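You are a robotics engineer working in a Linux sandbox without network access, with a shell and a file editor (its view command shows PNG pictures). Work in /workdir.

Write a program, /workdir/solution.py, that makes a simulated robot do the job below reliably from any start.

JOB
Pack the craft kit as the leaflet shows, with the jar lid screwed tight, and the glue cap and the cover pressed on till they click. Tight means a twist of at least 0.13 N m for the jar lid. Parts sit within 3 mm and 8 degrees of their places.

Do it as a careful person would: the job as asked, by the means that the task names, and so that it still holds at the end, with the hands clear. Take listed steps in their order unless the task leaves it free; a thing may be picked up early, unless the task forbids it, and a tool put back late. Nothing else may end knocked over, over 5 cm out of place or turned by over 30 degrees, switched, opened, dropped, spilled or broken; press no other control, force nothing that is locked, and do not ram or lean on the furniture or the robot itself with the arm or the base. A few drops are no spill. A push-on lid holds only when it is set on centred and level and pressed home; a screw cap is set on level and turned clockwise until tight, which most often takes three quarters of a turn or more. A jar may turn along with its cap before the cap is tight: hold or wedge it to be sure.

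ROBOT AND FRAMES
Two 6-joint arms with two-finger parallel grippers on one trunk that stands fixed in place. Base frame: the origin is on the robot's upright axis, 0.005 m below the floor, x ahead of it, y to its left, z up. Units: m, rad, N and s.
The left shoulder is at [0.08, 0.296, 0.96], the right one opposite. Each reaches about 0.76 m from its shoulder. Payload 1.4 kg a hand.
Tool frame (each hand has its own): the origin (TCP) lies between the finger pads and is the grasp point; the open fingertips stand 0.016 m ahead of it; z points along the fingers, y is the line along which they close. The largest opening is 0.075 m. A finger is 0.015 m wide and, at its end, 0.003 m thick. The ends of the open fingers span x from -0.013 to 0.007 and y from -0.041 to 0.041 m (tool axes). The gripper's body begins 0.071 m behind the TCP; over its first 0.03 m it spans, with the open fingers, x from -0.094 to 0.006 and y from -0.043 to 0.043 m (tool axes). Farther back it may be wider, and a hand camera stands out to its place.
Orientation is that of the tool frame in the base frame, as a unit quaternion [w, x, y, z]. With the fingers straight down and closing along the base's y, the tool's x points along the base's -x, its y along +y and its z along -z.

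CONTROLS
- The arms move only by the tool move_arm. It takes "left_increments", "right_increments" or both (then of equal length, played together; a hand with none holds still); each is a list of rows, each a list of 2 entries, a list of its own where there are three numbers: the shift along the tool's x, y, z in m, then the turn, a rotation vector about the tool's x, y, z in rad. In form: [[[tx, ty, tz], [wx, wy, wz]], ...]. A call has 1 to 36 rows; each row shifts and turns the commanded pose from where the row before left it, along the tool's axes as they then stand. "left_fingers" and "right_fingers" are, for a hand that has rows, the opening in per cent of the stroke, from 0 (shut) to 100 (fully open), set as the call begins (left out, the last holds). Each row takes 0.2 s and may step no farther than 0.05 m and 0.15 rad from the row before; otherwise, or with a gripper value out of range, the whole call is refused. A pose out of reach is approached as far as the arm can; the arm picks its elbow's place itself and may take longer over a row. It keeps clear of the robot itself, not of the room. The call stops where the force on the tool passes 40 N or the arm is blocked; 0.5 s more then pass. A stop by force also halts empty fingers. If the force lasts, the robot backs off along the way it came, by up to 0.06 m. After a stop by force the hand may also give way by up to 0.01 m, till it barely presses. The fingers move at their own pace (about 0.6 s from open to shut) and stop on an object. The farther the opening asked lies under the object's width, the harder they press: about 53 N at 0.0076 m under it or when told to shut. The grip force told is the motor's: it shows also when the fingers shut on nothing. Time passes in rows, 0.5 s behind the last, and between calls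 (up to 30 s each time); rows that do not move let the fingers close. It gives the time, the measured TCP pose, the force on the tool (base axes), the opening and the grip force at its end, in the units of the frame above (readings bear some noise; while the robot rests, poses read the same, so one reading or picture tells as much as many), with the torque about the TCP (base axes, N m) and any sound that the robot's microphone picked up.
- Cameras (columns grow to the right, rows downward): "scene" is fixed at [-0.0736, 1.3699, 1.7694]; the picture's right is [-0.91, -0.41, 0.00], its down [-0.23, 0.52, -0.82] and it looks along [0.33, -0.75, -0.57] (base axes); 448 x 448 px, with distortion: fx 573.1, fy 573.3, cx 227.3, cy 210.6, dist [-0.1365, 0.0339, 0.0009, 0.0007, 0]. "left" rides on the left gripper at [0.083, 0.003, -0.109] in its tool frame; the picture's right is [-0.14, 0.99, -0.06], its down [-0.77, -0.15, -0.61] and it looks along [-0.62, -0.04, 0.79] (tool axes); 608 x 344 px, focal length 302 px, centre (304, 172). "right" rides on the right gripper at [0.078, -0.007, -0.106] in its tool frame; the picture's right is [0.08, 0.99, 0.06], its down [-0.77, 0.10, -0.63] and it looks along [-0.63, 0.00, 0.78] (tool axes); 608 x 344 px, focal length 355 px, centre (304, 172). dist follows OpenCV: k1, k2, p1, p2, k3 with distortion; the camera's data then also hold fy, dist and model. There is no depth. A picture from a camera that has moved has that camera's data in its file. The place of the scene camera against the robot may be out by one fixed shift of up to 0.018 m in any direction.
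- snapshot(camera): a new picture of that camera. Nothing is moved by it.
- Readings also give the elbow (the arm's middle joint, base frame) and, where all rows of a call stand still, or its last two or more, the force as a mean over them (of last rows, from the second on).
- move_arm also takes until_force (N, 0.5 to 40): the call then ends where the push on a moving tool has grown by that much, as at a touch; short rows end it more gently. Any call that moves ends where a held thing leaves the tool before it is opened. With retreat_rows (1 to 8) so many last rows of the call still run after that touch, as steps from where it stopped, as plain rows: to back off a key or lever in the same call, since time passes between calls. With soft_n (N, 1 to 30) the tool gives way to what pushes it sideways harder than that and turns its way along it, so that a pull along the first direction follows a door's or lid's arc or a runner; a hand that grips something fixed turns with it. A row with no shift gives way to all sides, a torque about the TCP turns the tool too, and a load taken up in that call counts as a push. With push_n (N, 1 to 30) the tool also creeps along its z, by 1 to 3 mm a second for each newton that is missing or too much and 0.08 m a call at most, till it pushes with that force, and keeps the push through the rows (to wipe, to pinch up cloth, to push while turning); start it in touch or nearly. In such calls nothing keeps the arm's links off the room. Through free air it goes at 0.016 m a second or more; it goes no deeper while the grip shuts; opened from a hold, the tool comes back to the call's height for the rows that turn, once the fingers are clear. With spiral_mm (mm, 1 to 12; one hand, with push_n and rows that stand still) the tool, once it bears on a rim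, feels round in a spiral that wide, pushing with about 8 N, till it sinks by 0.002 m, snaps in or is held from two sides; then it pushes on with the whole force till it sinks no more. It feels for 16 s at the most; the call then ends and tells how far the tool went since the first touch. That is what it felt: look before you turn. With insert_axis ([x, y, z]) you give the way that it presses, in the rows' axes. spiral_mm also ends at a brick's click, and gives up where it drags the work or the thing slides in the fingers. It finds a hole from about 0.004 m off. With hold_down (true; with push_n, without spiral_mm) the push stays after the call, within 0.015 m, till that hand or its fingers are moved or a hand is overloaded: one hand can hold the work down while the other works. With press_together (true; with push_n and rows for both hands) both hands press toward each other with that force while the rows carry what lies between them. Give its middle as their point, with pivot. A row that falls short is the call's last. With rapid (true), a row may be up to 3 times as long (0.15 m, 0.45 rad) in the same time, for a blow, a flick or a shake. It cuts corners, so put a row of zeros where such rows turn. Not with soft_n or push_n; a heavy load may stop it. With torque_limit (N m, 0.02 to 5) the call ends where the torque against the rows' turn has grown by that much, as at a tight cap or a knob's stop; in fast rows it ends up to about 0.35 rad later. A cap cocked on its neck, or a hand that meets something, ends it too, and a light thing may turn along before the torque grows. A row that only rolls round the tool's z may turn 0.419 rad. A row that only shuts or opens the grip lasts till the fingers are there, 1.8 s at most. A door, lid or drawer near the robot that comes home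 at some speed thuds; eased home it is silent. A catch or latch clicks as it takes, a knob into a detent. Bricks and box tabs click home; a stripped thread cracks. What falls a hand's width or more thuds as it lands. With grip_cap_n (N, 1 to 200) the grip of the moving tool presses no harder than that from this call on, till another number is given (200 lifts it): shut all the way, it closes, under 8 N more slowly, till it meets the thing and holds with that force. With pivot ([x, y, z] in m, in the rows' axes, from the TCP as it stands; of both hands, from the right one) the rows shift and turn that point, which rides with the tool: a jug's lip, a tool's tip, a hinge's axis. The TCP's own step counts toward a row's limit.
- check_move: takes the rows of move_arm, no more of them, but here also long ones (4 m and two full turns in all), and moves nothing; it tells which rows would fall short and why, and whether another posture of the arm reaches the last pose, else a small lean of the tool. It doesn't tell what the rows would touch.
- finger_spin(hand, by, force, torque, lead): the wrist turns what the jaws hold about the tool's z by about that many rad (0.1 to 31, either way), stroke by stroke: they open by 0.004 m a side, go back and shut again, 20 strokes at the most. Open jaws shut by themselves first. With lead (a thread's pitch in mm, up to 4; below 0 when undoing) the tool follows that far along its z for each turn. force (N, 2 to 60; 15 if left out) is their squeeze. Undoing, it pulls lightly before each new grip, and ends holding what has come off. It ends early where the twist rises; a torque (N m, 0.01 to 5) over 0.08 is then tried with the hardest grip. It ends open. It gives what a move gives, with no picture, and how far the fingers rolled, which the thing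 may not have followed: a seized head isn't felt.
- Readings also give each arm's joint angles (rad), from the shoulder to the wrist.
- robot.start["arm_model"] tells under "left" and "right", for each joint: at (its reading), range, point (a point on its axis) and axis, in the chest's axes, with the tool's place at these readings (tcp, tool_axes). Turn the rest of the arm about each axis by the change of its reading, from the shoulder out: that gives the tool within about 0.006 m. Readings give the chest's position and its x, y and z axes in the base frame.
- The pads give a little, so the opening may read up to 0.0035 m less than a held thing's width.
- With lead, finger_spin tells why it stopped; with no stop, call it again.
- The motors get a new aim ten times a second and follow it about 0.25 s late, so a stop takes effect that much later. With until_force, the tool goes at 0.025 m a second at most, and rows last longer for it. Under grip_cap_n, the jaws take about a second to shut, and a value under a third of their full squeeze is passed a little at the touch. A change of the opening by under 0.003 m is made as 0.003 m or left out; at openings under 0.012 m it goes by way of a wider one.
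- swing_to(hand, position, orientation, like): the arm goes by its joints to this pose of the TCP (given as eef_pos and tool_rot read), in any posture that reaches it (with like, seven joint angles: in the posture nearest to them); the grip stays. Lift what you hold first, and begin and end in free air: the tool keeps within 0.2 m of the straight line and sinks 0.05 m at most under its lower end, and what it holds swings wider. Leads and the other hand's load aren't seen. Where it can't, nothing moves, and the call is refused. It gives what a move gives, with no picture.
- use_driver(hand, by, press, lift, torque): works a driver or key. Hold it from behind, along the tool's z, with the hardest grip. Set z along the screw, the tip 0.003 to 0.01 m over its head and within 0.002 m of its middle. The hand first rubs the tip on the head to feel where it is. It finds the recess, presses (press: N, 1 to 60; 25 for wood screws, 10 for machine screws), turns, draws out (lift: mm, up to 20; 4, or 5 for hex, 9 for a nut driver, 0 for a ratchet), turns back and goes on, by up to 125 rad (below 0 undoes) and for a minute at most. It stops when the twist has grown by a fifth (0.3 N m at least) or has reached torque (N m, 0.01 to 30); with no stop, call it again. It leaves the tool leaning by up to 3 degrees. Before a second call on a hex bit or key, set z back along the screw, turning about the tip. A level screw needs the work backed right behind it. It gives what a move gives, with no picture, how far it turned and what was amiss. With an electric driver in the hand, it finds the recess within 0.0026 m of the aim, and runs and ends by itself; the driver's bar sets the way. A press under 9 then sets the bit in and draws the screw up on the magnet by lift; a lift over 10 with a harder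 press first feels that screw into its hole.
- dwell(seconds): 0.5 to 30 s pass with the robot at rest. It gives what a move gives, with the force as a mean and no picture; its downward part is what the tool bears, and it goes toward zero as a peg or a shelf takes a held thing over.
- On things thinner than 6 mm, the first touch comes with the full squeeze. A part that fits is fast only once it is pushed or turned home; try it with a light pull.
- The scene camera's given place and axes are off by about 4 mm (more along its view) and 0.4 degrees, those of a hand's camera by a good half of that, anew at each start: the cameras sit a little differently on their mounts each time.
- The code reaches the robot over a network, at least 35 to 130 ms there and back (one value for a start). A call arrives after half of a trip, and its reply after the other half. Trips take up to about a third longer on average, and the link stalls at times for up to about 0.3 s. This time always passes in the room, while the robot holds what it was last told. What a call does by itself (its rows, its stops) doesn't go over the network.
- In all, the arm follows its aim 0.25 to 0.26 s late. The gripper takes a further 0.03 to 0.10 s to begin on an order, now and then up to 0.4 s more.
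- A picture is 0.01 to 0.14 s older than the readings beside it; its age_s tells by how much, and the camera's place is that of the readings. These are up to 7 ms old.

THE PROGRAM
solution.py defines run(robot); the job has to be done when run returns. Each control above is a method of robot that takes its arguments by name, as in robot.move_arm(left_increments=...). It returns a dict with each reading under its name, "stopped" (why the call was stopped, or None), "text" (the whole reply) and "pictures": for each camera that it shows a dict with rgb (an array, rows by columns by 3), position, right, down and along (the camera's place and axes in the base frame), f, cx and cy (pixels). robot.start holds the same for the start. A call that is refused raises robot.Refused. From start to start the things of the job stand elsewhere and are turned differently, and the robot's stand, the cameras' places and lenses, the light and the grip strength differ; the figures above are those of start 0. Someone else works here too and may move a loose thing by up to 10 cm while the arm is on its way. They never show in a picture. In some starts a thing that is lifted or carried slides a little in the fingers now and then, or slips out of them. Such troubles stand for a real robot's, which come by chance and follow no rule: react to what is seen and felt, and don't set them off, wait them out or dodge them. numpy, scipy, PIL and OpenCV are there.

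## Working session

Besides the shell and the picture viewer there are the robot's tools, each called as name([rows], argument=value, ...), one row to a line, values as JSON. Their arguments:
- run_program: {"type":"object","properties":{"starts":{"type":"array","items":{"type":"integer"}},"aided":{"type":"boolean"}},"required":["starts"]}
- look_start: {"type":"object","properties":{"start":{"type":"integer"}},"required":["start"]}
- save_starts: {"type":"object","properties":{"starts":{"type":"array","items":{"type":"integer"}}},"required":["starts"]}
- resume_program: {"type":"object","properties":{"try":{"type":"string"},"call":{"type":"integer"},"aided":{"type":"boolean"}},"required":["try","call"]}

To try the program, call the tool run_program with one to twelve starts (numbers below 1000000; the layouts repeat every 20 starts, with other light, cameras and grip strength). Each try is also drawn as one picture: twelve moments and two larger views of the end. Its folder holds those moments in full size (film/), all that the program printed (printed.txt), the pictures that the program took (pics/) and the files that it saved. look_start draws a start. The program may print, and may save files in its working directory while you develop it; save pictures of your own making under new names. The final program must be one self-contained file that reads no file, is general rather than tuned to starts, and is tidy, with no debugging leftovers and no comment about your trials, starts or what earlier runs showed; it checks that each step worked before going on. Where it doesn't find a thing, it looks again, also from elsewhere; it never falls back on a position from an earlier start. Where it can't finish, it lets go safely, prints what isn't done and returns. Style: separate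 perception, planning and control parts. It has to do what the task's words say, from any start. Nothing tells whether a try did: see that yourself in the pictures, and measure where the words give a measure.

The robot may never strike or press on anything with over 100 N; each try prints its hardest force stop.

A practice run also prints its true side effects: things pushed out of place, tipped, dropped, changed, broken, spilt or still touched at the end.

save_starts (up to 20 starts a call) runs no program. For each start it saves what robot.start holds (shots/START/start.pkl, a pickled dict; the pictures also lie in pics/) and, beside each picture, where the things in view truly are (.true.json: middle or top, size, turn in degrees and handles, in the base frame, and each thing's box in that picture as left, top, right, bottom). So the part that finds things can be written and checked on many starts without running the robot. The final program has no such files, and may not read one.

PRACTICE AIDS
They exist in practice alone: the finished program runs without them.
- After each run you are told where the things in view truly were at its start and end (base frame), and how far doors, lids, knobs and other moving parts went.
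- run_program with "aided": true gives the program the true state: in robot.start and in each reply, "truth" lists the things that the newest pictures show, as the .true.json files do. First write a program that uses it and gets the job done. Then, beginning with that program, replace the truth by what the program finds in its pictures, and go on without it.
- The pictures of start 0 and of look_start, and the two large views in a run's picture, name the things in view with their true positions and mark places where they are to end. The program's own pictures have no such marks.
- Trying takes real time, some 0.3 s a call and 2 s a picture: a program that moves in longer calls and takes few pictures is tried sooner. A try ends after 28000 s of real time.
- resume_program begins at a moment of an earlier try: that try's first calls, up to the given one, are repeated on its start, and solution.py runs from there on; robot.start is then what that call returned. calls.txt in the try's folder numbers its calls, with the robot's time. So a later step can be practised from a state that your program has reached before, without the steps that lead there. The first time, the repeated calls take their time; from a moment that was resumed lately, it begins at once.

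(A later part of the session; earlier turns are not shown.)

```bash
cd /workdir && cat src/s5_plan.py
```

```text
# ======================================================================================
# Planning
# ======================================================================================

DOWN = np.diag([-1.0, 1.0, -1.0])
PAD = np.array([-0.003, 0, 0.009])
TIP_CORNERS = np.array([[0.0053, 0, TIP], [-0.0066, 0, TIP]])
LEANS = np.array([-0.6, -0.45, -0.3, -0.15, 0, 0.12, 0.24, 0.36, 0.48, 0.6, 0.7, 0.78, 0.86, 1, 1.15])
SURVEY = np.array([(0, 0.2, 0.99, 0.3, 0), (0.3, 0.2, 0.99, 0, 0), (0.15, 0.27, 0.99, 0, 0.8), (0, 0.27, 0.99, 0.15, 1.2),
                   (0.15, 0.34, 0.99, 0.15, 1.95), (0.6, 0.42, 0.99, 0, 1.95), (0.15, 0.34, 0.99, 0.3, 0.8),
                   (0.6, 0.42, 0.96, 0.1, 0.3)])
SHELF = (upright(0.05, 0, 0.805), (0.255, 0.86, 0), 0.064)

# Balls (x, y, z, radius; mm, tool frame) that enclose a finger, measured from its pad, and the rest of the hand.
FINGER_BALLS = np.array([(2, 1, 13, 3), (-4, 1, 13, 3), (1, 2, 3, 5), (-12, 2, 3, 5), (0, 4, -10, 6), (-22, 4, -10, 6),
                         (-2, 7, -25, 9), (-17, 7, -25, 9), (-32, 7, -25, 9), (-5, 11, -45, 14), (-26, 11, -45, 14),
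                         (-48, 11, -45, 14)]) * MM
HAND_BALLS = np.array([(x, y, -74, 17) for x in (-6, -32, -58, -82) for y in (-44, -15, 15, 44)] +
                      [(-44, 0, -110, 42), (-44, 0, -166, 45), (15, 0, -112, 14), (45, 0, -110, 14)]) * MM
CAMERA_RADIUS = 0.021


def tool_axes(heading, lean=0.0, roll=0.0):
    """Fingers down, the camera behind them as seen along the heading, the fingertips leant forward."""
    return turns(2, heading) @ turns(1, -lean) @ DOWN @ turns(2, roll)


def posture(hand, inward, reach, height, lean, roll):
    """Joints from the arm's turn toward the middle, the wrist's reach and the tool's height, lean and roll."""
    axes = tool_axes(inward * INWARD[hand], lean, roll * INWARD[hand])
    place = ROOT[hand] + turns(2, inward * INWARD[hand]) @ [reach, 0, 0] + axes @ [TCP_OFFSET, 0, HAND + WRIST]
    return np.clip(backward(hand, frame((*place[:2], height), axes)), *JOINT_LIMITS)


def parked(hand):
    return posture(hand, 0.15, 0.17, 1.04, 0.25, 0)


def hull_planes(points):
    """Rows (nx, ny, d) such that the largest n.p + d is about the distance outside the points' convex hull."""
    return ConvexHull(np.asarray(points)[:, :2]).equations


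def beyond(planes, points):
    return (points[..., :2] @ planes[:, :2].T + planes[:, 2]).max(-1)


def carried(poses, points):
    """The points in each of an array of poses."""
    return points @ np.swapaxes(poses[..., :3, :3], -1, -2) + poses[..., None, :3, 3]


def moved(poses, shifts):
    return frames(poses[..., :3, 3] + shifts, poses[..., :3, :3])


class Move(NamedTuple):
    """Takes a part from start to goal. grasp is the tool's pose in the part.

    Kinds: seat, relay (to a resting place), slide (the base), drag (with the fingertips on top), screw.
    """

    cost: float
    part: Part
    hand: str
    hold: Hold | None
    grasp: np.ndarray
    start: np.ndarray
    goal: np.ndarray
    kind: str


class Space:
    """Tells how much room an arm has, and finds ways through it."""

    def __init__(self, scene):
        self.scene = scene
        self.footprints = np.zeros((0, 3))
        self.table_planes = self.open_planes = None

    def learn(self):
        """The table surely reaches as far as things have been seen on it, and no wall stands between them."""
        rims = [apply(pose, part.shape.rim * self.scene.size) for part, pose in self.scene.poses().items()]
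        self.footprints = np.vstack([self.footprints, *rims])
        self.table_planes = hull_planes(self.footprints)
        self.open_planes = hull_planes(np.vstack([self.footprints, spots((-0.2, 0.17), (-0.42, 0.42), 0)]))

    def obstacles(self, poses):
        """Upright prisms (pose, outline, height) for the things at these poses."""
        size, prisms = self.scene.size, [SHELF]
        for part, pose in poses.items():
            pieces = [((0, 0), part.shape.outline, {BASE: 17, COVER: 81}.get(part, part.shape.height))]
            if part is BASE:
                pieces += [(SPOOL.seat[:2], disc(4), 41), (ROLL.seat[:2], disc(11.3), 29)]
            if part is COVER:
                pieces += [((0, 0), (70, 16, 0), 101.5)]
            prisms += [(pose @ frame(np.r_[at, 0] * size), np.multiply(outline, size), height * size)
                       for at, outline, height in pieces]
        return prisms

    def balls(self, hand, joints, opening, load=np.zeros((0, 3))):
        """Centres and radii of balls round the fingers, the hand, what it holds, and the arm."""
        calibration = self.scene.calibration
        finger = FINGER_BALLS + [0, opening / 2, 0, 0]
        camera = np.r_[calibration.mounts.get(hand, frame((0.08, 0, -0.107)))[:3, 3], CAMERA_RADIUS]
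        own = np.vstack([finger, finger * [1, -1, 1, 1], HAND_BALLS, camera, np.c_[load, np.zeros(len(load))]])
        _, elbow, pitch, wrist = np.moveaxis(forward(hand, joints)[1], -2, 0)
        ahead = np.cross(unit(wrist - pitch), turns(2, joints[..., 0])[..., 1])
        arm = np.stack([wrist + 0.068 * ahead] + [pitch + t * (elbow - pitch) for t in (0, 0.25, 0.5, 0.75, 1)], -2)
        centres = np.concatenate([carried(calibration.tool_at(hand, joints), own[:, :3]), arm], -2)
        return centres, np.r_[own[:, 3], 0.04, [0.048] * 5]

    @staticmethod
    def clearance(centres, radii, prisms):
        gaps = np.full(centres.shape[:-1], 1.0)
        for pose, outline, height in prisms:
            near = centres[..., 2] - radii < pose[2, 3] + height + 0.03
            x, y, z = apply(inverse(pose), centres[near]).T
            side, top = outline_distance(x, y, *outline), np.maximum(z - height, -z)
            gaps[near] = np.minimum(gaps[near], np.where((side > 0) & (top > 0), np.hypot(side, top),
                                                         np.maximum(side, top)))
        return (gaps - radii).min(-1)

    def arm_clearance(self, hand, centres, radii):
        """Room to the other arm, which waits parked."""
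        other = HANDS[hand == "left"]
        there, sizes = self.balls(other, parked(other), 0.03)
        there, sizes, big = there[sizes > 0.02], sizes[sizes > 0.02] + 0.035, radii > 0.02
        return (norm(centres[..., big, None, :] - there) - radii[big, None] - sizes).min((-1, -2))

    def trespass(self, centres, radii):
        """A cost for reaching past the things, where a wall or the leaflet (which leans back) may stand."""
        if self.open_planes is None:
            return np.zeros(centres.shape[:-2])
        past = beyond(self.open_planes, centres) + radii - 0.015
        low = past - 0.5 * (centres[..., 2] - self.scene.calibration.table)
        return 15 * np.maximum(past.max(-1), 0) + 80 * np.maximum(low.max(-1), 0)

    def raised(self, hand, joints, height):
        tool = self.scene.calibration.tool_at(hand, joints)
        if tool[2, 3] >= height:
            return joints
        off_shelf = shifted(tool, (max(0.25 - tool[0, 3], 0), 0, height - tool[2, 3]))
        return limited(self.scene.calibration.joints_for(hand, off_shelf), min(joints[2], 0.4))

    def route(self, hand, start, end, opening, load=np.zeros((0, 3))):
        """Postures from start to end along the lowest way that keeps clear, and how short of room that is."""
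        prisms, table, ways = self.obstacles(self.scene.poses()), self.scene.calibration.table, []
        for height, fold in itertools.product(np.arange(0.08, 0.31, 0.03), (0, 0.25, 0.5)):
            a, b = (self.raised(hand, joints, table + height) for joints in (start, end))
            middle = self.raised(hand, (a + b) / 2 + fold * np.array([0, -1, 1, 0, 0, 0]), table + height)
            path = np.vstack([np.linspace(p, q, 10) for p, q in itertools.pairwise([start, a, middle, b, end])])
            centres, radii = self.balls(hand, path, opening, load)
            room = np.min([self.clearance(centres, radii, prisms), self.arm_clearance(hand, centres, radii),
                           (centres[..., 2] - radii).min(-1) - table], 0)
            gone = np.r_[0, np.cumsum(norm(np.diff(centres[:, 0], axis=0)))]
            need = np.minimum(np.minimum(room[0] + 0.15 * gone, room[-1] + 0.15 * (gone[-1] - gone)) - 0.003, 0.025)
            short = max((need - room).max(), 0)
            ways.append((300 * short + gone[-1] + height + self.trespass(centres, radii).max(), short, path))
        _, short, path = min(ways, key=lambda way: way[0])
        return path, short


class Planner:
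    """Chooses which hand takes a part, how, and by way of which resting place."""

    def __init__(self, scene, space):
        self.scene, self.space = scene, space
        self.failures, self.rounds = [], 0

    def lookouts(self):
        """Hands and postures from which the whole table shows; each round has somewhat different ones."""
        shift = np.array([0.08, 0.025, -0.015, 0, 0.4]) * np.sin(2.1 * self.rounds)
        self.rounds += 1
        return [(hand, posture(hand, *(station + np.r_[abs(shift[0]), shift[1:]]))) for hand in HANDS for station in SURVEY]

    def lookouts_on(self, place, count=3):
        """Hands and postures from which this place shows well, each from another side."""
        calibration, ranked, chosen = self.scene.calibration, [], []
        for hand in HANDS:
            joints = np.array([posture(hand, inward, reach, calibration.table + 0.19, lean, roll) for inward, reach, lean, roll
                               in itertools.product(np.arange(-0.2, 0.9, 0.2), (0.24, 0.32, 0.4, 0.45), (0, 0.15),
                                                    np.arange(-1.8, 1.9, 0.45))])
            cameras = calibration.tool_at(hand, joints) @ calibration.mounts[hand]
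            x, y, z = np.einsum("ni,nij->jn", place - cameras[:, :3, 3], cameras[:, :3, :3])
            centres, radii = self.space.balls(hand, joints, 0)
            cost = np.hypot(np.arctan2(x, z) / 2, np.arctan2(y, z) + 0.2) + 2 * np.abs(z - 0.3)
            cost += self.space.trespass(centres, radii) + 9 * (self.space.arm_clearance(hand, centres, radii) < 0.02)
            ranked += zip(cost, [hand] * len(cost), joints, cameras[:, :3, 3])
        for _, hand, joints, eye in sorted(ranked, key=lambda entry: entry[0]):
            if len(chosen) < count and all(norm(eye - other) > 0.08 for *_, other in chosen):
                chosen.append((hand, joints, eye))
        return [(hand, joints) for hand, joints, _ in chosen]

    def opening(self, hold):
        return min((hold.width + hold.room) * self.scene.size, FULL_OPENING)

    def standoff(self, part, hold, tools):
        """The shift from a grasp to where the fingers are over the part and the camera sees it."""
        way = unit(0.4 * UP - tools[..., :3, 2])
        top = 30 if part is BASE else part.shape.height
        return way / way[..., 2:] * ((top - hold.height) * self.scene.size + 0.015)

    def grasps(self, part, hold):
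        headings = np.arange(0, 2 * np.pi, np.pi / 8) if hold.across is None else [hold.across - np.pi / 2]
        headings, leans = (a.ravel() for a in np.meshgrid(headings, LEANS))
        axes = tool_axes(headings, leans)
        places = np.r_[hold.at, 0] * self.scene.size - axes @ PAD
        places[:, 2] = hold.height * self.scene.size - (axes[:, 2] @ TIP_CORNERS.T).min(1)
        return frames(places, axes), leans

    def effort(self, hand, tools, shifts, opening, part, pose, others):
        """What it costs to stand at each tool pose on the part, and at its shifts; infinite where that can't be."""
        space = self.space
        joints = self.scene.calibration.joints_for(hand, np.stack([tools] + [moved(tools, s) for s in shifts], -3))
        slack = np.minimum(joints - JOINT_LIMITS[0] - [0, 0, 0.15, 0, 0, 0], JOINT_LIMITS[1] - joints).min(-2)
        able, cost = (slack > 0.03).all(-1), np.full(tools.shape[:-2], np.inf)
        if able.any():
            joints, slack = joints[able], slack[able]
            centres, radii = space.balls(hand, joints, opening)
            body, sizes = centres[..., 2 * len(FINGER_BALLS):, :], radii[2 * len(FINGER_BALLS):]
            room = np.min([space.clearance(centres, radii, space.obstacles(others)),
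                           space.clearance(body, sizes, space.obstacles({part: pose})),
                           space.arm_clearance(hand, centres, radii),
                           (body[..., 2] - sizes).min(-1) - self.scene.calibration.table], (0, 2))
            strain = np.maximum(0.2 - slack, 0).sum(1) + np.square(joints[:, 0, 4:]) @ [0.8, 0.05]
            tight = np.where(room > 0, 60 * np.maximum(0.008 - room, 0), np.inf)
            cost[able] = strain + tight + space.trespass(centres, radii).max(1)
        for failed_hand, tool in self.failures:
            alike = (norm((tools - tool)[..., :3, 3]) < 0.03) & (norm((tools - tool)[..., :3, 0]) < 0.45)
            cost += 0.6 * alike * (failed_hand == hand)
        return cost

    def options(self, hand, part, hold, pose, others, final=False):
        """For each grasp: its least cost over the part's like-looking turns, and the pose so turned."""
        grasps, leans = self.grasps(part, hold)
        variants = pose @ frames(0, turns(2, np.arange(0, 6.28, part.period or np.pi / 12)))
        tools = variants[None] @ grasps[:, None]
        shifts = [self.standoff(part, hold, tools), UP * (0.075 if part is COVER and final else 0.028)]
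        cost = self.effort(hand, tools, shifts, self.opening(hold) - 0.008 * final, part, pose, others)
        most = {LID: 0, CAP: 0.25}.get(part, 0.5) if final else np.inf
        lean_cost = np.where(np.abs(leans) > most, np.inf, (1.5 if final else 0.3) * leans**2 - np.minimum(leans, 0))
        return cost.min(1) + lean_cost + hold.handicap * (1 if final else 0.25), variants[cost.argmin(1)]

    def _others(self, part, on_base=False):
        under = (BASE, CARRIER.get(part)) if on_base else ()
        return {other: pose for other, pose in self.scene.poses().items() if other is not part and other not in under}

    def table_of(self, part, pose, final=False, others=None):
        others = self._others(part, self.scene.on_base(pose)) if others is None else others
        return {(hand, hold): self.options(hand, part, hold, pose, others, final)
                for hand in HANDS for hold in part.holds if norm((pose[:3, 3] - ROOT[hand])[:2]) < 0.8}

    def link(self, part, picks, puts, final=False):
        """The cheapest move that two tables of options have in common, if any."""
        best = None
        for hand, hold in (key for key in picks if key in puts):
            cost = picks[hand, hold][0] + puts[hand, hold][0]
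            k = cost.argmin()
            if cost[k] < (best.cost if best else np.inf):
                best = Move(cost[k], part, hand, hold, self.grasps(part, hold)[0][k], picks[hand, hold][1][k],
                            puts[hand, hold][1][k], "seat" if final else "slide" if part is BASE else "relay")
        return best

    def resting_places(self, part, base, keep_clear):
        """Free poses on the table, the handiest first, each with a cost."""
        scene, start = self.scene, self.scene.loose[part]
        places = table_grid(WORK_AREA, 0.025, scene.calibration.table).reshape(-1, 3)
        places = places[(beyond(self.space.table_planes, places) < 0) & (places[:, 0] > 0.27)]
        steps = yaw_of(start) + np.arange(0, part.period - 0.01 if part.period else 0.1, np.pi / 6)
        places, yaws = np.repeat(places, len(steps), 0), np.tile(steps, len(places))
        rims = posed(np.vstack([part.shape.rim, part.shape.rim / 2]) * scene.size, places, yaws)
        room = self.space.clearance(rims, 0.0, self.space.obstacles(self._others(part)))
        if keep_clear is not None:
            room = np.minimum(room, beyond(keep_clear, rims).min(1) - 0.005)
        reach = {hand: norm((places - ROOT[hand])[:, :2]) for hand in HANDS}
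        cost = 1.2 * norm(places - start[:3, 3]) + 12 * np.maximum(0.045 - room, 0)
        cost += 0.1 * np.abs(wrap(yaws - yaw_of(start), part.period or 1))
        for end, weight in ((start, 1.5), (scene.seat(part, base), 5)):
            cost += weight * np.min([np.maximum(np.maximum(reach[hand], norm((end[:3, 3] - ROOT[hand])[:2])), 0.43) +
                                     np.maximum(0.3 - reach[hand], 0) + 0.3 * np.maximum(reach[hand] - 0.43, 0) - 0.43
                                     for hand in HANDS], 0)
        cost[(room < 0.018) | (beyond(self.space.table_planes, rims).max(1) > 0.005)] = np.inf
        while cost.min(initial=np.inf) < np.inf:
            k = cost.argmin()
            yield cost[k], upright(*places[k], yaws[k])
            cost[(norm(places - places[k]) < 0.04) & (yaws == yaws[k])] = np.inf

    def relay(self, part, picks, puts, base=None, keep_clear=None):
        """The cheapest move to a resting place from which the part can go on to its seat."""
        moves = []
        for tried, (cost, pose) in enumerate(itertools.islice(self.resting_places(part, base, keep_clear), 80)):
            rest = self.table_of(part, pose)
            first, second = self.link(part, picks, rest), self.link(part, rest, puts)
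            if first and (second or keep_clear is not None or norm((pose - first.start)[:3, 3]) > 0.06):
                moves.append(first._replace(cost=0.8 + first.cost + (second.cost if second else 5) + 0.5 * cost))
            if tried > 10 and min((move.cost for move in moves), default=9) < 2 + tried / 20:
                break
        return min(moves, key=lambda move: move.cost, default=None)

    def touches(self, part, start, ahead):
        """Places on a part's top to draw it along by, each with a cost: from near its front it would tip."""
        size = self.scene.size
        if part in (BASE, COVER):
            tops = spots([35], [0], 17) if part is BASE else spots((-80, 0, 80), (-35, 0, 35), 81)[1::2]
            return [(top, 5 * (top - start[:3, 3]) @ ahead) for top in apply(start, tops * size)]
        back = np.array([-np.sign(start[:3, 0] @ ahead), 0, 0]) if part.period else -ahead @ start[:3, :3]
        best = min(0.4 * part.shape.outline[0], max(part.shape.height - part.shape.outline[0] / 2, 0))
        return [(apply(start, (UP * part.shape.height + (best - short) * back) * size), short / 8) for short in (0, 4)]

    def drag(self, part, others=None):
        """The cheapest way to draw a part into easier reach with the closed fingertips on top of it."""
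        scene, moves = self.scene, []
        start, others = scene.poses()[part], self._others(part) if others is None else others
        swing, lean, roll = (a.ravel() for a in np.meshgrid([-0.3, -0.15, 0, 0.15, 0.3], np.arange(-0.8, 1.15, 0.08),
                                                            [-1.9, -1.5, -0.8, 0, 0.8, 1.5, 1.9]))
        for hand in HANDS:
            away = (start[:3, 3] - ROOT[hand]) * [1, 1, 0]
            ahead = unit(away) * np.sign(0.3 - norm(away))
            axes = tool_axes(np.arctan2(away[1], away[0]) + swing, lean, roll)
            corners = np.einsum("nij,nj->ni", axes, TIP_CORNERS[(axes[:, 2] @ TIP_CORNERS.T).argmin(1)])
            for (touch, risk), angle, length in itertools.product(self.touches(part, start, ahead),
                                                                  (0, -0.4, 0.4, -0.8, 0.8), (0.08, 0.05, 0.03)):
                pull, tools = length * rot(UP * angle) @ ahead, frames(touch - corners, axes)
                rims = apply(start, part.shape.rim * scene.size) + np.linspace(0.3, 1, 5)[:, None, None] * pull
                if (self.space.clearance(rims, 0.0, self.space.obstacles(others)).min() < 0.012 or
                        beyond(self.space.table_planes, rims).max() > 0.02):
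                    continue
                cost = self.effort(hand, tools, [UP * 0.025, pull], 0, part, start, others)
                cost += risk + np.abs(lean) + 0.1 * np.abs(roll) + abs(angle) - 10 * length
                if cost.min() < np.inf:
                    moves.append(Move(5 + cost.min(), part, hand, None, inverse(start) @ tools[cost.argmin()], start,
                                      shifted(start, pull), "drag"))
        return min(moves, key=lambda move: move.cost, default=None)

    def toward_seat(self, part):
        """The next move that gets the part to its seat, or nearer to that."""
        picks = self.table_of(part, self.scene.loose[part])
        puts = self.table_of(part, self.scene.seat(part), True)
        moves = [self.link(part, picks, puts, True)]
        if not moves[0] or moves[0].cost > 1.2:
            moves.append(self.link(part, picks, picks) and self.relay(part, picks, puts))
        distance = min(norm((self.scene.loose[part][:3, 3] - ROOT[hand])[:2]) for hand in HANDS)
        if all(not move or move.cost > 6 for move in moves) and not 0.22 < distance < 0.5 and part not in (BOTTLE, JAR):
            moves.append(self.drag(part))
        return min(filter(None, moves), key=lambda move: move.cost, default=None) or self.make_room(part)

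    def out_of_the_way(self, part, keep_clear, base=None):
        puts = self.table_of(part, self.scene.seat(part, base), True, {})
        return self.relay(part, self.table_of(part, self.scene.loose[part]), puts, base, keep_clear)

    def make_room(self, part):
        """Moves a neighbour away that keeps the hands from the part."""
        pose = self.scene.poses()[part]
        for other in sorted(self.scene.loose, key=lambda other: norm((self.scene.loose[other] - pose)[:3, 3])):
            rest = {p: at for p, at in self._others(part).items() if p is not other}
            picks = self.table_of(part, pose, others=rest)
            wish = other is not part and (self.link(part, picks, picks) or self.drag(part, rest))
            if wish:
                palm = apply(wish.start @ wish.grasp, np.vstack([HAND_BALLS[:, :3], (0.08, 0, -0.107)]))
                move = self.out_of_the_way(other, hull_planes(np.vstack([palm, pose[:3, 3] + ring(0.04, 0)])))
                if move:
                    return move
        return None

    def workable(self, base):
        """Whether a hand could seat every part that is still to go in, with the base at this pose."""
        return all(any(np.isfinite(cost).any() for cost, _ in
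                       self.table_of(part, self.scene.seat(part, base), True, {}).values())
                   for part in PARTS[::-1] if part not in self.scene.seated)

    def swept(self, goal):
        return hull_planes(np.vstack([self.scene.hull(BASE, pose) for pose in (self.scene.calibration.base, goal)]))

    def in_the_way(self, planes):
        return [part for part, pose in self.scene.loose.items()
                if beyond(planes, self.scene.hull(part, pose)).min() < 0.011]

    def base_goal(self):
        """The pose for the base that brings its seats within easy reach for the least shifting of things."""
        scene, start, ranked = self.scene, self.scene.calibration.base, []
        parts = [part for part in PARTS if part not in scene.seated]
        roots = np.array([ROOT[hand][:2] for hand in HANDS])[:, None]
        fetch = norm(np.array([scene.loose.get(part, start)[:2, 3] for part in parts]) - roots)
        for dx, dy, turn in itertools.product(np.arange(-0.3, 0.05, 0.02), np.arange(-0.24, 0.25, 0.02),
                                              (0, -0.22, 0.22, -0.45, 0.45)):
            goal = nudged(start, np.r_[dx, dy, 0, UP * turn])
            rim = apply(goal, BASE.shape.rim * scene.size)
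            reach = norm(apply(goal, np.array([part.seat for part in parts]) * scene.size)[:, :2] - roots)
            if rim[:, 0].min() < 0.25 or (LID in parts and reach[:, parts.index(LID)].min() > 0.44):
                continue
            leans = np.maximum(np.stack([np.maximum(reach, fetch), reach]) - 0.45, 0).min(1) / 0.22
            cost = np.minimum(np.where(leans[0] < 0.48, 2 * leans[0]**2, 9), 1 + 2 * leans[1]**2).sum()
            cost += 40 * max(reach[fetch[:, -1].argmin(), -1] - 0.47, 0)  # the cover is too big to hand over
            cost += 100 * max(beyond(self.space.table_planes, rim).max() - 0.015, 0)
            cost += sum(3 if part is COVER else 1 for part in self.in_the_way(self.swept(goal)))
            ranked.append((cost + 4 * np.hypot(dx, dy) + abs(turn) + 0.6 * (norm([dx, dy, turn]) > 0.01), goal))
        ranked.sort(key=lambda entry: entry[0])
        return next((goal for _, goal in ranked[:80] if self.workable(shifted(goal, (0.01, 0, 0)))), None)

    def toward_base_goal(self, goal):
        """The next move that gets the base to its goal: things in its way go first."""
        planes, start = self.swept(goal), self.scene.calibration.base
        blockers = self.in_the_way(planes)
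        for part in sorted(blockers, key=lambda part: -part.shape.outline[1]):
            move = self.out_of_the_way(part, planes, goal)
            if move:
                return move
        if blockers:
            return None
        if self.scene.seated:
            return self.drag(BASE)
        picks = self.table_of(BASE, start)
        for share in (1, 0.5):
            move = self.link(BASE, picks, self.table_of(BASE, nudged(start, share * twist_between(start, goal))))
            if move:
                return move
        return self.drag(BASE) or self.make_room(BASE)

    def stroke(self):
        """The longest and easiest clockwise stroke on the jar's lid."""
        seat, hold, step, moves = self.scene.seat(LID), LID.holds[0]._replace(height=4), np.pi / 12, []
        grasp = self.grasps(LID, hold)[0][LEANS == 0][0]
        poses = seat @ frames(0, turns(2, -step * np.arange(33)))
        for hand in HANDS:
            cost = self.effort(hand, poses @ grasp, [UP * 0.03], self.opening(hold), LID, seat, self._others(LID, True))
            moves += [Move(cost[k:k + n + 1].max() - n * step, LID, hand, hold, grasp, poses[k], poses[k + n], "screw")
                      for k in range(24) for n in range(2, 9)]
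        return min((move for move in moves if move.cost < np.inf), key=lambda move: move.cost, default=None)

    def next_move(self, part):
        """What to do next for this part. The base is brought within easy reach first."""
        scene, base = self.scene, self.scene.calibration.base
        if part is LID and part in scene.seated:
            return self.stroke() or self.drag(BASE)
        if not scene.seated or not self.workable(base):
            goal = self.base_goal()
            move = goal is not None and not np.allclose(goal, base) and self.toward_base_goal(goal)
            if move:
                return move
        return self.toward_seat(part)
```

```bash
cd /workdir && cat src/s6_control.py
```

```text
# ======================================================================================
# Control
# ======================================================================================

STILL = [[0, 0, 0], [0, 0, 0]]
DEAD_BAND = np.array([0.0004, 0.002, 0.0013, 0.0035, 0.0045, 0.0038])  # how far each joint trails its aim
GUARD_FORCE = 22
TIGHTENING = [(34, 0.175), (35, 0.165), (36, 0.15), (36, 0.135)]  # push (N) and twist (N m) of each attempt
SCREWING = (2.5, 22)  # rad; a lid that binds sooner, or still doesn't after that, hasn't caught the thread
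MOST_STEPS = 30


class Setback(Exception):
    """A step didn't work out. weight is how many further steps that uses up."""

    def __init__(self, reason, weight=2):
        super().__init__(reason)
        self.weight = weight


class Arms:
    """Motions of the two arms, in calibrated poses."""

    def __init__(self, robot, calibration):
        self.robot, self.calibration, self.readings = robot, calibration, robot.start
        self.slack = {hand: np.zeros(6) for hand in HANDS}
        self.push, self.heard = 0.0, ""

    def joints(self, hand):
        return backward(hand, tool_reading(self.readings, hand))

    def tool(self, hand):
        return self.calibration.tool_at(hand, self.joints(hand))

    def opening(self, hand):
        return self.readings[hand + "_opening"]

    def load(self, hand):
        return self.readings[hand + "_wrist_force"][2]

    def look(self, hand):
        return self.calibration.place(View(self.robot.snapshot(camera=hand)["pictures"][hand], self.readings, hand))

    def play(self, hand, rows, opening=None, **options):
        if opening is not None:
            options[hand + "_fingers"] = float(np.clip(100 * opening / FULL_OPENING, 0, 100))
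        for k in range(0, len(rows), 36):
            try:
                self.readings = self.robot.move_arm(**{hand + "_increments": rows[k:k + 36]}, **options)
            except self.robot.Refused as refusal:
                raise Setback(f"refused: {refusal}") from refusal
            self.heard += "".join(line for line in self.readings["text"].splitlines() if line.startswith("heard"))
            if self.readings["stopped"]:
                raise Setback(self.readings["stopped"])

    def _aim(self, hand, aims, rest, **options):
        steps = [inverse(a) @ b for a, b in itertools.pairwise(forward(hand, aims)[0])]
        self.play(hand, [[s[:3, 3].tolist(), rotvec(s).tolist()] for s in steps] + [STILL] * rest, **options)

    def follow(self, hand, path, pace=0.04, swing=0.135, rest=1, **options):
        """Runs through the postures at up to pace metres and swing radians a row, easing in and out."""
        path = np.vstack([np.linspace(a, b, 4) for a, b in itertools.pairwise(path)])
        twists = np.array([twist_between(a, b) for a, b in itertools.pairwise(forward(hand, path)[0])])
        gone = np.r_[0, np.cumsum(np.maximum(norm(twists[:, :3]) / pace, norm(twists[:, 3:]) / swing) + 1e-9)]
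        speeds = np.r_[0.3, 0.7, np.ones(int(gone[-1]) - 1), 0.7, 0.3] if gone[-1] > 1 else np.ones(1)
        stops = np.r_[0, np.cumsum(speeds)] * gone[-1] / speeds.sum()
        path = np.stack([np.interp(stops, gone, column) for column in path.T], -1)
        aims = [path[0] + self.slack[hand]]
        for before, joints in itertools.pairwise(path):
            self.slack[hand] = np.clip(self.slack[hand] + 4 * (joints - before), -DEAD_BAND, DEAD_BAND)
            aims.append(joints + self.slack[hand])
        self._aim(hand, aims + self.push * give(hand, path), rest, **options)

    def straight(self, hand, *targets, pace=0.015, **options):
        poses = [nudged(a, t * twist_between(a, b)) for a, b in itertools.pairwise([self.tool(hand), *targets])
                 for t in np.linspace(0, 1, 6)]
        path = self.calibration.joints_for(hand, np.array(poses))
        self.follow(hand, [self.joints(hand), *limited(path[1:] + self.joints(hand) - path[0])], pace, **options)

    def lift(self, hand, height, **options):
        self.straight(hand, shifted(self.tool(hand), UP * height), **options)

    def reach(self, hand, target, tolerance, **options):
        """Goes straight to a pose in free air and makes up for what the soft joints leave."""
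        for gain in (1, 0.9, 0.6, 0.6):
            self.straight(hand, nudged(self.tool(hand), gain * twist_between(self.tool(hand), target)), **options)
            miss = twist_between(self.tool(hand), target)
            if norm(miss[:3] * [1, 1, 0.6]) < tolerance and norm(miss[3:]) < 12 * tolerance:
                return
        if norm(miss[:3]) > 0.005:
            raise Setback("the hand doesn't get to its place")

    def turn(self, hand, axis, angle, **options):
        """Turns the tool about an upright axis; returns whether a torque limit ended that."""
        try:
            self.straight(hand, *(axis @ upright(0, 0, 0, share * angle) @ inverse(axis) @ self.tool(hand)
                                  for share in np.linspace(0.1, 1, 10)), swing=0.1, **options)
        except Setback as stop:
            if "torque grew" not in str(stop):
                raise
            return True
        return False

    def bear(self, hand, force):
        """Presses straight down with this force on what the tool touches, or nearly touches."""
        for _ in range(8):
            joints, change = self.joints(hand), np.clip(force - self.load(hand), -12, 7)
            if abs(change) < 2:
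                break
            self._aim(hand, joints + np.outer(self.load(hand) + np.linspace(0, change, 3), give(hand, joints)), 3)
        self.push = force

    def ease(self, hand):
        if self.load(hand) > 5:
            self.bear(hand, 2.5)
        self.push = 0.0


class Packer:
    """Carries the leaflet's steps out."""

    def __init__(self, robot):
        self.scene = Scene()
        self.calibration, self.space = self.scene.calibration, Space(self.scene)
        self.planner, self.arms = Planner(self.scene, self.space), Arms(robot, self.calibration)
        self.working, self.given_up = None, set()
        self.screwed, self.tightenings = 0.0, 0

    # ---- getting about and looking

    def travel(self, hand, joints, opening=None, pace=0.045):
        if self.working not in (None, hand):
            self.park()
        scene, self.working = self.scene, hand
        load = scene.hull(scene.held, scene.in_hand) if scene.held else np.zeros((0, 3))
        path, short = self.space.route(hand, self.arms.joints(hand), limited(joints),
                                       self.arms.opening(hand) if opening is None else opening, load)
        if short > 0.02:
            raise Setback("no clear way")
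        self.arms.follow(hand, path, pace, rest=2, opening=opening)

    def park(self):
        if self.working:
            self.travel(self.working, parked(self.working), 0.02)
        self.working = None

    def begin(self):
        for hand in HANDS:
            measured = self.calibration.see_fingers(self.arms.look(hand))
            self.arms.follow(hand, [self.arms.joints(hand), parked(hand)], rest=2)
            if not measured:
                self.calibration.see_fingers(self.arms.look(hand))

    def look_from(self, hand, joints):
        self.travel(hand, joints, 0.003)
        return self.arms.look(hand)

    def observe(self, hand):
        """Looks, and returns the poses of the base and the loose parts that show."""
        view = self.arms.look(hand)
        base = self.scene.observe_base(view)
        return {BASE: base, **self.scene.observe_loose(view)}

    def survey(self):
        """Looks all over the table for the base and the missing parts."""
        scene = self.scene
        views = [self.look_from(hand, joints) for hand, joints in self.planner.lookouts()]
        if not scene.base_found:
            scene.find_base(views)
        if not scene.base_found:
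            raise Setback("the base doesn't show", 6)
        scene.find_parts([self.calibration.place(view) for view in views], scene.missing())
        self.space.learn()

    def search(self, part):
        """Looks for a part round where it was last."""
        place, views = self.scene.last_places[part], []
        for hand, joints in self.planner.lookouts_on(place):
            views.append(self.look_from(hand, joints))
            self.scene.observe_base(views[-1])
            self.scene.find_parts(views, [part], around(place))
            if part in self.scene.loose:
                return

    def inspect(self, parts):
        """Makes sure that these parts sit in their seats."""
        scene, doubts = self.scene, dict.fromkeys(parts, 0)
        for hand, joints in self.planner.lookouts_on(self.calibration.base[:3, 3]):
            view = self.look_from(hand, joints)
            base = scene.observe_base(view)
            for part in list(doubts) if base is not None else ():
                verdict = scene.observe_seated(view, part, base)
                doubts[part] += verdict is False
                if verdict:
                    del doubts[part]
            if not doubts:
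                return
        wrong = [part for part, count in doubts.items() if count > 1]
        for part in wrong:
            scene.lose(part, scene.seat(part))
        if wrong:
            raise Setback(f"the {wrong[0].name} isn't in its seat")

    # ---- taking and leaving

    def locate(self, move):
        """Looks at the part that the hand is near, and returns its pose if that is still about as planned."""
        seen = self.observe(move.hand)
        if move.part in self.scene.seated and seen[BASE] is not None:
            seen[move.part] = self.scene.seat(move.part, seen[BASE])
        if seen.get(move.part) is None:
            self.scene.lose(move.part, move.start)
            raise Setback(f"the {move.part.name} isn't where it was")
        pose = turned_like(move.part, seen[move.part], move.start)
        change = twist_between(move.start, level(pose))
        if norm(change[:3]) > 0.012 or norm(change[3:]) > 0.15:
            raise Setback(f"the {move.part.name} has moved")
        return pose

    def holds(self, move):
        return abs(self.arms.opening(move.hand) + 0.001 - move.hold.width * self.scene.size) < 0.0045

    def grip(self, move):
        """Shuts the fingers on the part and returns its pose."""
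        hand, arms = move.hand, self.arms
        standoff = self.planner.standoff(move.part, move.hold, move.start @ move.grasp)
        self.travel(hand, self.calibration.joints_for(hand, shifted(move.start @ move.grasp, standoff)),
                    self.planner.opening(move.hold))
        arms.reach(hand, shifted(level(self.locate(move)) @ move.grasp, standoff - 0.008 * unit(standoff)), 0.0015)
        pose = self.locate(move)
        self.shut_on(move, pose)
        return pose

    def shut_on(self, move, pose):
        self.arms.reach(move.hand, level(pose) @ move.grasp, 0.0012, pace=0.005, rest=2, until_force=GUARD_FORCE)
        self.arms.play(move.hand, [STILL] * 3, 0, grip_cap_n=move.part.squeeze)
        if not self.holds(move):
            raise Setback(f"the fingers missed the {move.part.name}")

    def take(self, move):
        """Grips the part, once more if the first grip is seen to be off, and lifts it."""
        scene, arms, hand = self.scene, self.arms, move.hand
        pose = self.grip(move)
        scene.observe_grip(arms.look(hand), move.part, pose, move.grasp)
        if norm((inverse(scene.in_hand) - move.grasp)[:3, 3] * [0.5, 0.5, 1]) > 0.0018 * (1 + (move.kind == "relay")):
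            pose = arms.tool(hand) @ scene.in_hand
            arms.play(hand, [STILL] * 2, self.planner.opening(move.hold))
            self.shut_on(move, pose)
            scene.observe_grip(arms.look(hand), move.part, pose, move.grasp)
        arms.lift(hand, 0.025, pace=0.008)

    def carry(self, move, height):
        """Brings the held part over its goal."""
        tool = shifted(move.goal, UP * height) @ inverse(self.scene.in_hand)
        self.travel(move.hand, self.calibration.joints_for(move.hand, tool), pace=0.03)
        if not self.holds(move):
            raise Setback(f"the {move.part.name} has slipped out")

    def let_go(self, move):
        arms, hand = self.arms, move.hand
        arms.ease(hand)
        self.scene.held = None
        arms.play(hand, [STILL] * 2, self.planner.opening(move.hold) - 0.006 * (move.kind == "seat"))
        tool = arms.tool(hand)
        arms.straight(hand, shifted(tool, self.planner.standoff(move.part, move.hold, tool)), pace=0.008, rest=2)

    def set_down(self, move):
        arms, scene = self.arms, self.scene
        self.carry(move, 0.025)
        view = arms.look(move.hand)
        scene.observe_base(view)
        scene.observe_held(view)
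        arms.reach(move.hand, shifted(move.goal, UP * 0.006) @ inverse(scene.in_hand), 0.0015, pace=0.005,
                   until_force=GUARD_FORCE)
        arms.straight(move.hand, shifted(move.goal, UP * -0.002) @ inverse(scene.in_hand), pace=0.003)
        scene.loose[move.part] = move.goal
        self.let_go(move)
        self.observe(move.hand)

    # ---- the kinds of move

    def relay(self, move):
        self.take(move)
        self.set_down(move)

    def slide(self, move):
        arms, hand, lift = self.arms, move.hand, UP * 0.002
        self.grip(move)
        try:
            arms.straight(hand, shifted(arms.tool(hand), lift), shifted(move.goal @ move.grasp, lift), pace=0.008)
        finally:
            self.calibration.loosen_base(0.01, arms.tool(hand) @ inverse(move.grasp))
        self.let_go(move)
        self.observe(hand)

    def drag(self, move):
        arms, hand = self.arms, move.hand
        self.travel(hand, self.calibration.joints_for(hand, shifted(move.start @ move.grasp, UP * 0.025)), 0.0)
        tool, pull = level(self.locate(move)) @ move.grasp, (move.goal - move.start)[:3, 3]
        arms.reach(hand, shifted(tool, UP * 0.003), 0.0015, pace=0.005)
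        arms.bear(hand, 6)
        arms.straight(hand, shifted(arms.tool(hand), pull), pace=0.005)
        arms.ease(hand)
        arms.lift(hand, 0.04, pace=0.01, rest=2)
        if move.part is BASE:
            self.calibration.loosen_base(0.03, move.goal)
        else:
            self.scene.loose[move.part] = move.goal
        self.observe(hand)

    def seat(self, move):
        part, scene = move.part, self.scene
        self.take(move)
        self.insert(move)
        scene.seated[part] = scene.place(part)
        if part in (CAP, COVER):
            scene.fast.add(part)
        self.screwed = 0.0
        self.let_go(move)
        if part not in scene.fast:
            self.confirm(move)

    def screw(self, move):
        """One clockwise stroke on the lid. Once the thread has seated, the hand bears down to hold the jar still."""
        arms, hand = self.arms, move.hand
        axis, left = self.grip(move), -yaw_of(inverse(move.start) @ move.goal)
        for push, twist in ((14, 0.05), TIGHTENING[min(self.tightenings, len(TIGHTENING) - 1)]):
            arms.bear(hand, push)
            before = arms.tool(hand)
            stopped = arms.turn(hand, axis, -left, torque_limit=twist)
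            gone = -yaw_of(arms.tool(hand) @ inverse(before))
            left, self.screwed = left - gone, self.screwed + gone
            self.tightenings += push > 20
            if stopped and self.screwed < SCREWING[0] or self.screwed > SCREWING[1]:
                arms.ease(hand)
                arms.turn(hand, axis, gone + 0.5)
                self.scene.unseat(LID)
                self.scene.observe_grip(arms.look(hand), LID, axis, move.grasp)
                raise Setback("the lid sits cocked")
            if stopped and push > 20:
                self.scene.fast.add(LID)
            if not stopped or left < 0.6:
                break
        self.let_go(move)
        self.confirm(move)

    # ---- putting a part into its seat

    def gauge(self, move, sunk=False):
        """Looks at the held part and its seat; returns the tool, the part and the seat as they appear."""
        scene, view = self.scene, self.arms.look(move.hand)
        base = scene.observe_base(view)
        rim_merges = move.part is COVER and (view.tool @ scene.in_hand)[2, 3] < self.calibration.table + 0.04
        if base is None or not (rim_merges or scene.observe_held(view, sunk) or sunk):
            raise Setback(f"lost sight of the {move.part.name} or its seat")
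        pose = view.tool @ scene.in_hand
        seat = turned_like(move.part, scene.seat(move.part, base), pose)
        if norm((seat - move.goal)[:3, 3]) > 0.02:
            raise Setback("the base has moved")
        return view.tool, pose, seat

    def line_up(self, move, offset, tolerance):
        """Corrects by sight till the part hangs level at this offset from its seat; returns its height over it."""
        for attempt in range(7):
            tool, pose, seat = self.gauge(move)
            target, rim = shifted(seat, offset), move.part.shape.rim * self.scene.size
            misses = apply(target, rim) - apply(pose, rim)
            if norm(misses * [1, 1, 0.45]).max() < tolerance * (1 + 0.15 * attempt):
                return (pose - seat)[2, 3]
            self.arms.reach(move.hand, target @ inverse(pose) @ tool, tolerance, pace=0.005, until_force=GUARD_FORCE)
        raise Setback(f"the {move.part.name} can't be lined up")

    def insert(self, move):
        """Lowers the part into its seat. Further attempts aim off along the line of sight, the least sure direction."""
        part, hand, arms = move.part, move.hand, self.arms
        entry, rest = part.entry * self.scene.size, {LID: 0.0045, CAP: 0.0015, COVER: 0.002}.get(part, 0)
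        self.carry(move, 0.075 if part is COVER else entry + 0.02)
        for aside in (0, 0, 0.0015, -0.0015):
            if part is COVER:
                self.line_up(move, UP * 0.072, 0.003)
            ahead = unit(np.cross(arms.tool(hand)[:3, 1], UP))
            height = self.line_up(move, UP * (entry + 0.003) + aside * ahead, 0.0011 if part is COVER else 0.0008)
            arms.lift(hand, rest - height - 0.002, pace=0.003, rest=2)
            self.calibration.loosen_base(0.001)
            _, pose, seat = self.gauge(move, sunk=True)
            heights = apply(inverse(seat) @ pose, part.shape.rim * self.scene.size)[:, 2] - rest
            sunk = heights.mean() < 0.36 * min(entry, 0.012) and heights.max() < 0.6 * min(entry, 0.012)
            if sunk and (part not in (CAP, COVER) or self.press_home(hand)):
                return
            arms.ease(hand)
            arms.lift(hand, entry + 0.004, pace=0.006)
        raise Setback(f"the {part.name} doesn't go in")

    def press_home(self, hand):
        """Presses harder and harder till there is a click; returns whether there was one."""
        for force in (6, 12, 18, 24, 29, 33):
            if "snap" in self.arms.heard or "click" in self.arms.heard:
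                return True
            self.arms.bear(hand, force)
        return "snap" in self.arms.heard or "click" in self.arms.heard

    def confirm(self, move):
        view = self.arms.look(move.hand)
        base = self.scene.observe_base(view)
        if base is None or not self.scene.observe_seated(view, move.part, base):
            self.inspect([move.part])

    # ---- the job

    def execute(self, move):
        self.arms.heard = ""
        try:
            getattr(self, move.kind)(move)
        except Setback:
            self.planner.failures.append((move.hand, self.arms.tool(move.hand)))
            self.recover(move)
            raise

    def recover(self, move):
        """Leaves the hand empty and raised; a part that it still holds goes back to where it was taken."""
        scene, arms, hand = self.scene, self.arms, move.hand
        arms.ease(hand)
        if scene.held and self.holds(move):
            try:
                arms.lift(hand, 0.07 if move.part is COVER else 0.03, pace=0.008)
                return self.set_down(move._replace(kind="relay", goal=move.start))
            except Setback as setback:
                print(setback)
        if scene.held:
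            scene.lose(move.part, arms.tool(hand))
        if self.working == hand:
            arms.play(hand, [STILL] * 2, self.planner.opening(move.hold) if move.hold else 0)
            arms.lift(hand, 0.04, pace=0.01)

    def step(self, part):
        """Does the next thing that this part needs."""
        scene = self.scene
        if scene.base_found:
            for other in scene.missing():
                if other in scene.last_places and (other is part or other not in self.given_up):
                    self.search(other)
        for _ in range(2):
            if not scene.base_found or part in scene.missing() or set(scene.missing()) - self.given_up:
                self.survey()
        self.given_up = set(scene.missing())
        if part in self.given_up:
            raise Setback(f"the {part.name} doesn't show", 12)
        move = self.planner.next_move(part)
        if not move:
            self.survey()
            raise Setback(f"no way to get at the {part.name}", 10)
        if part is COVER and move.kind == "seat":
            self.inspect([other for other in scene.seated if other not in CARRIER.values()])
        self.execute(move)

    def pack(self):
        self.begin()
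        budget = dict.fromkeys(PARTS, MOST_STEPS)
        while (undone := self.scene.undone()) and budget[undone[0]] > 0:
            try:
                budget[undone[0]] -= 1
                self.step(undone[0])
            except Setback as setback:
                budget[undone[0]] -= setback.weight
                print(setback)
        self.park()


def run(robot):
    packer = Packer(robot)
    try:
        packer.pack()
    except Setback as setback:
        print(setback)
    undone = packer.scene.undone()
    print("Not done: " + ", ".join(part.name for part in undone) if undone else "The kit is packed.")
```

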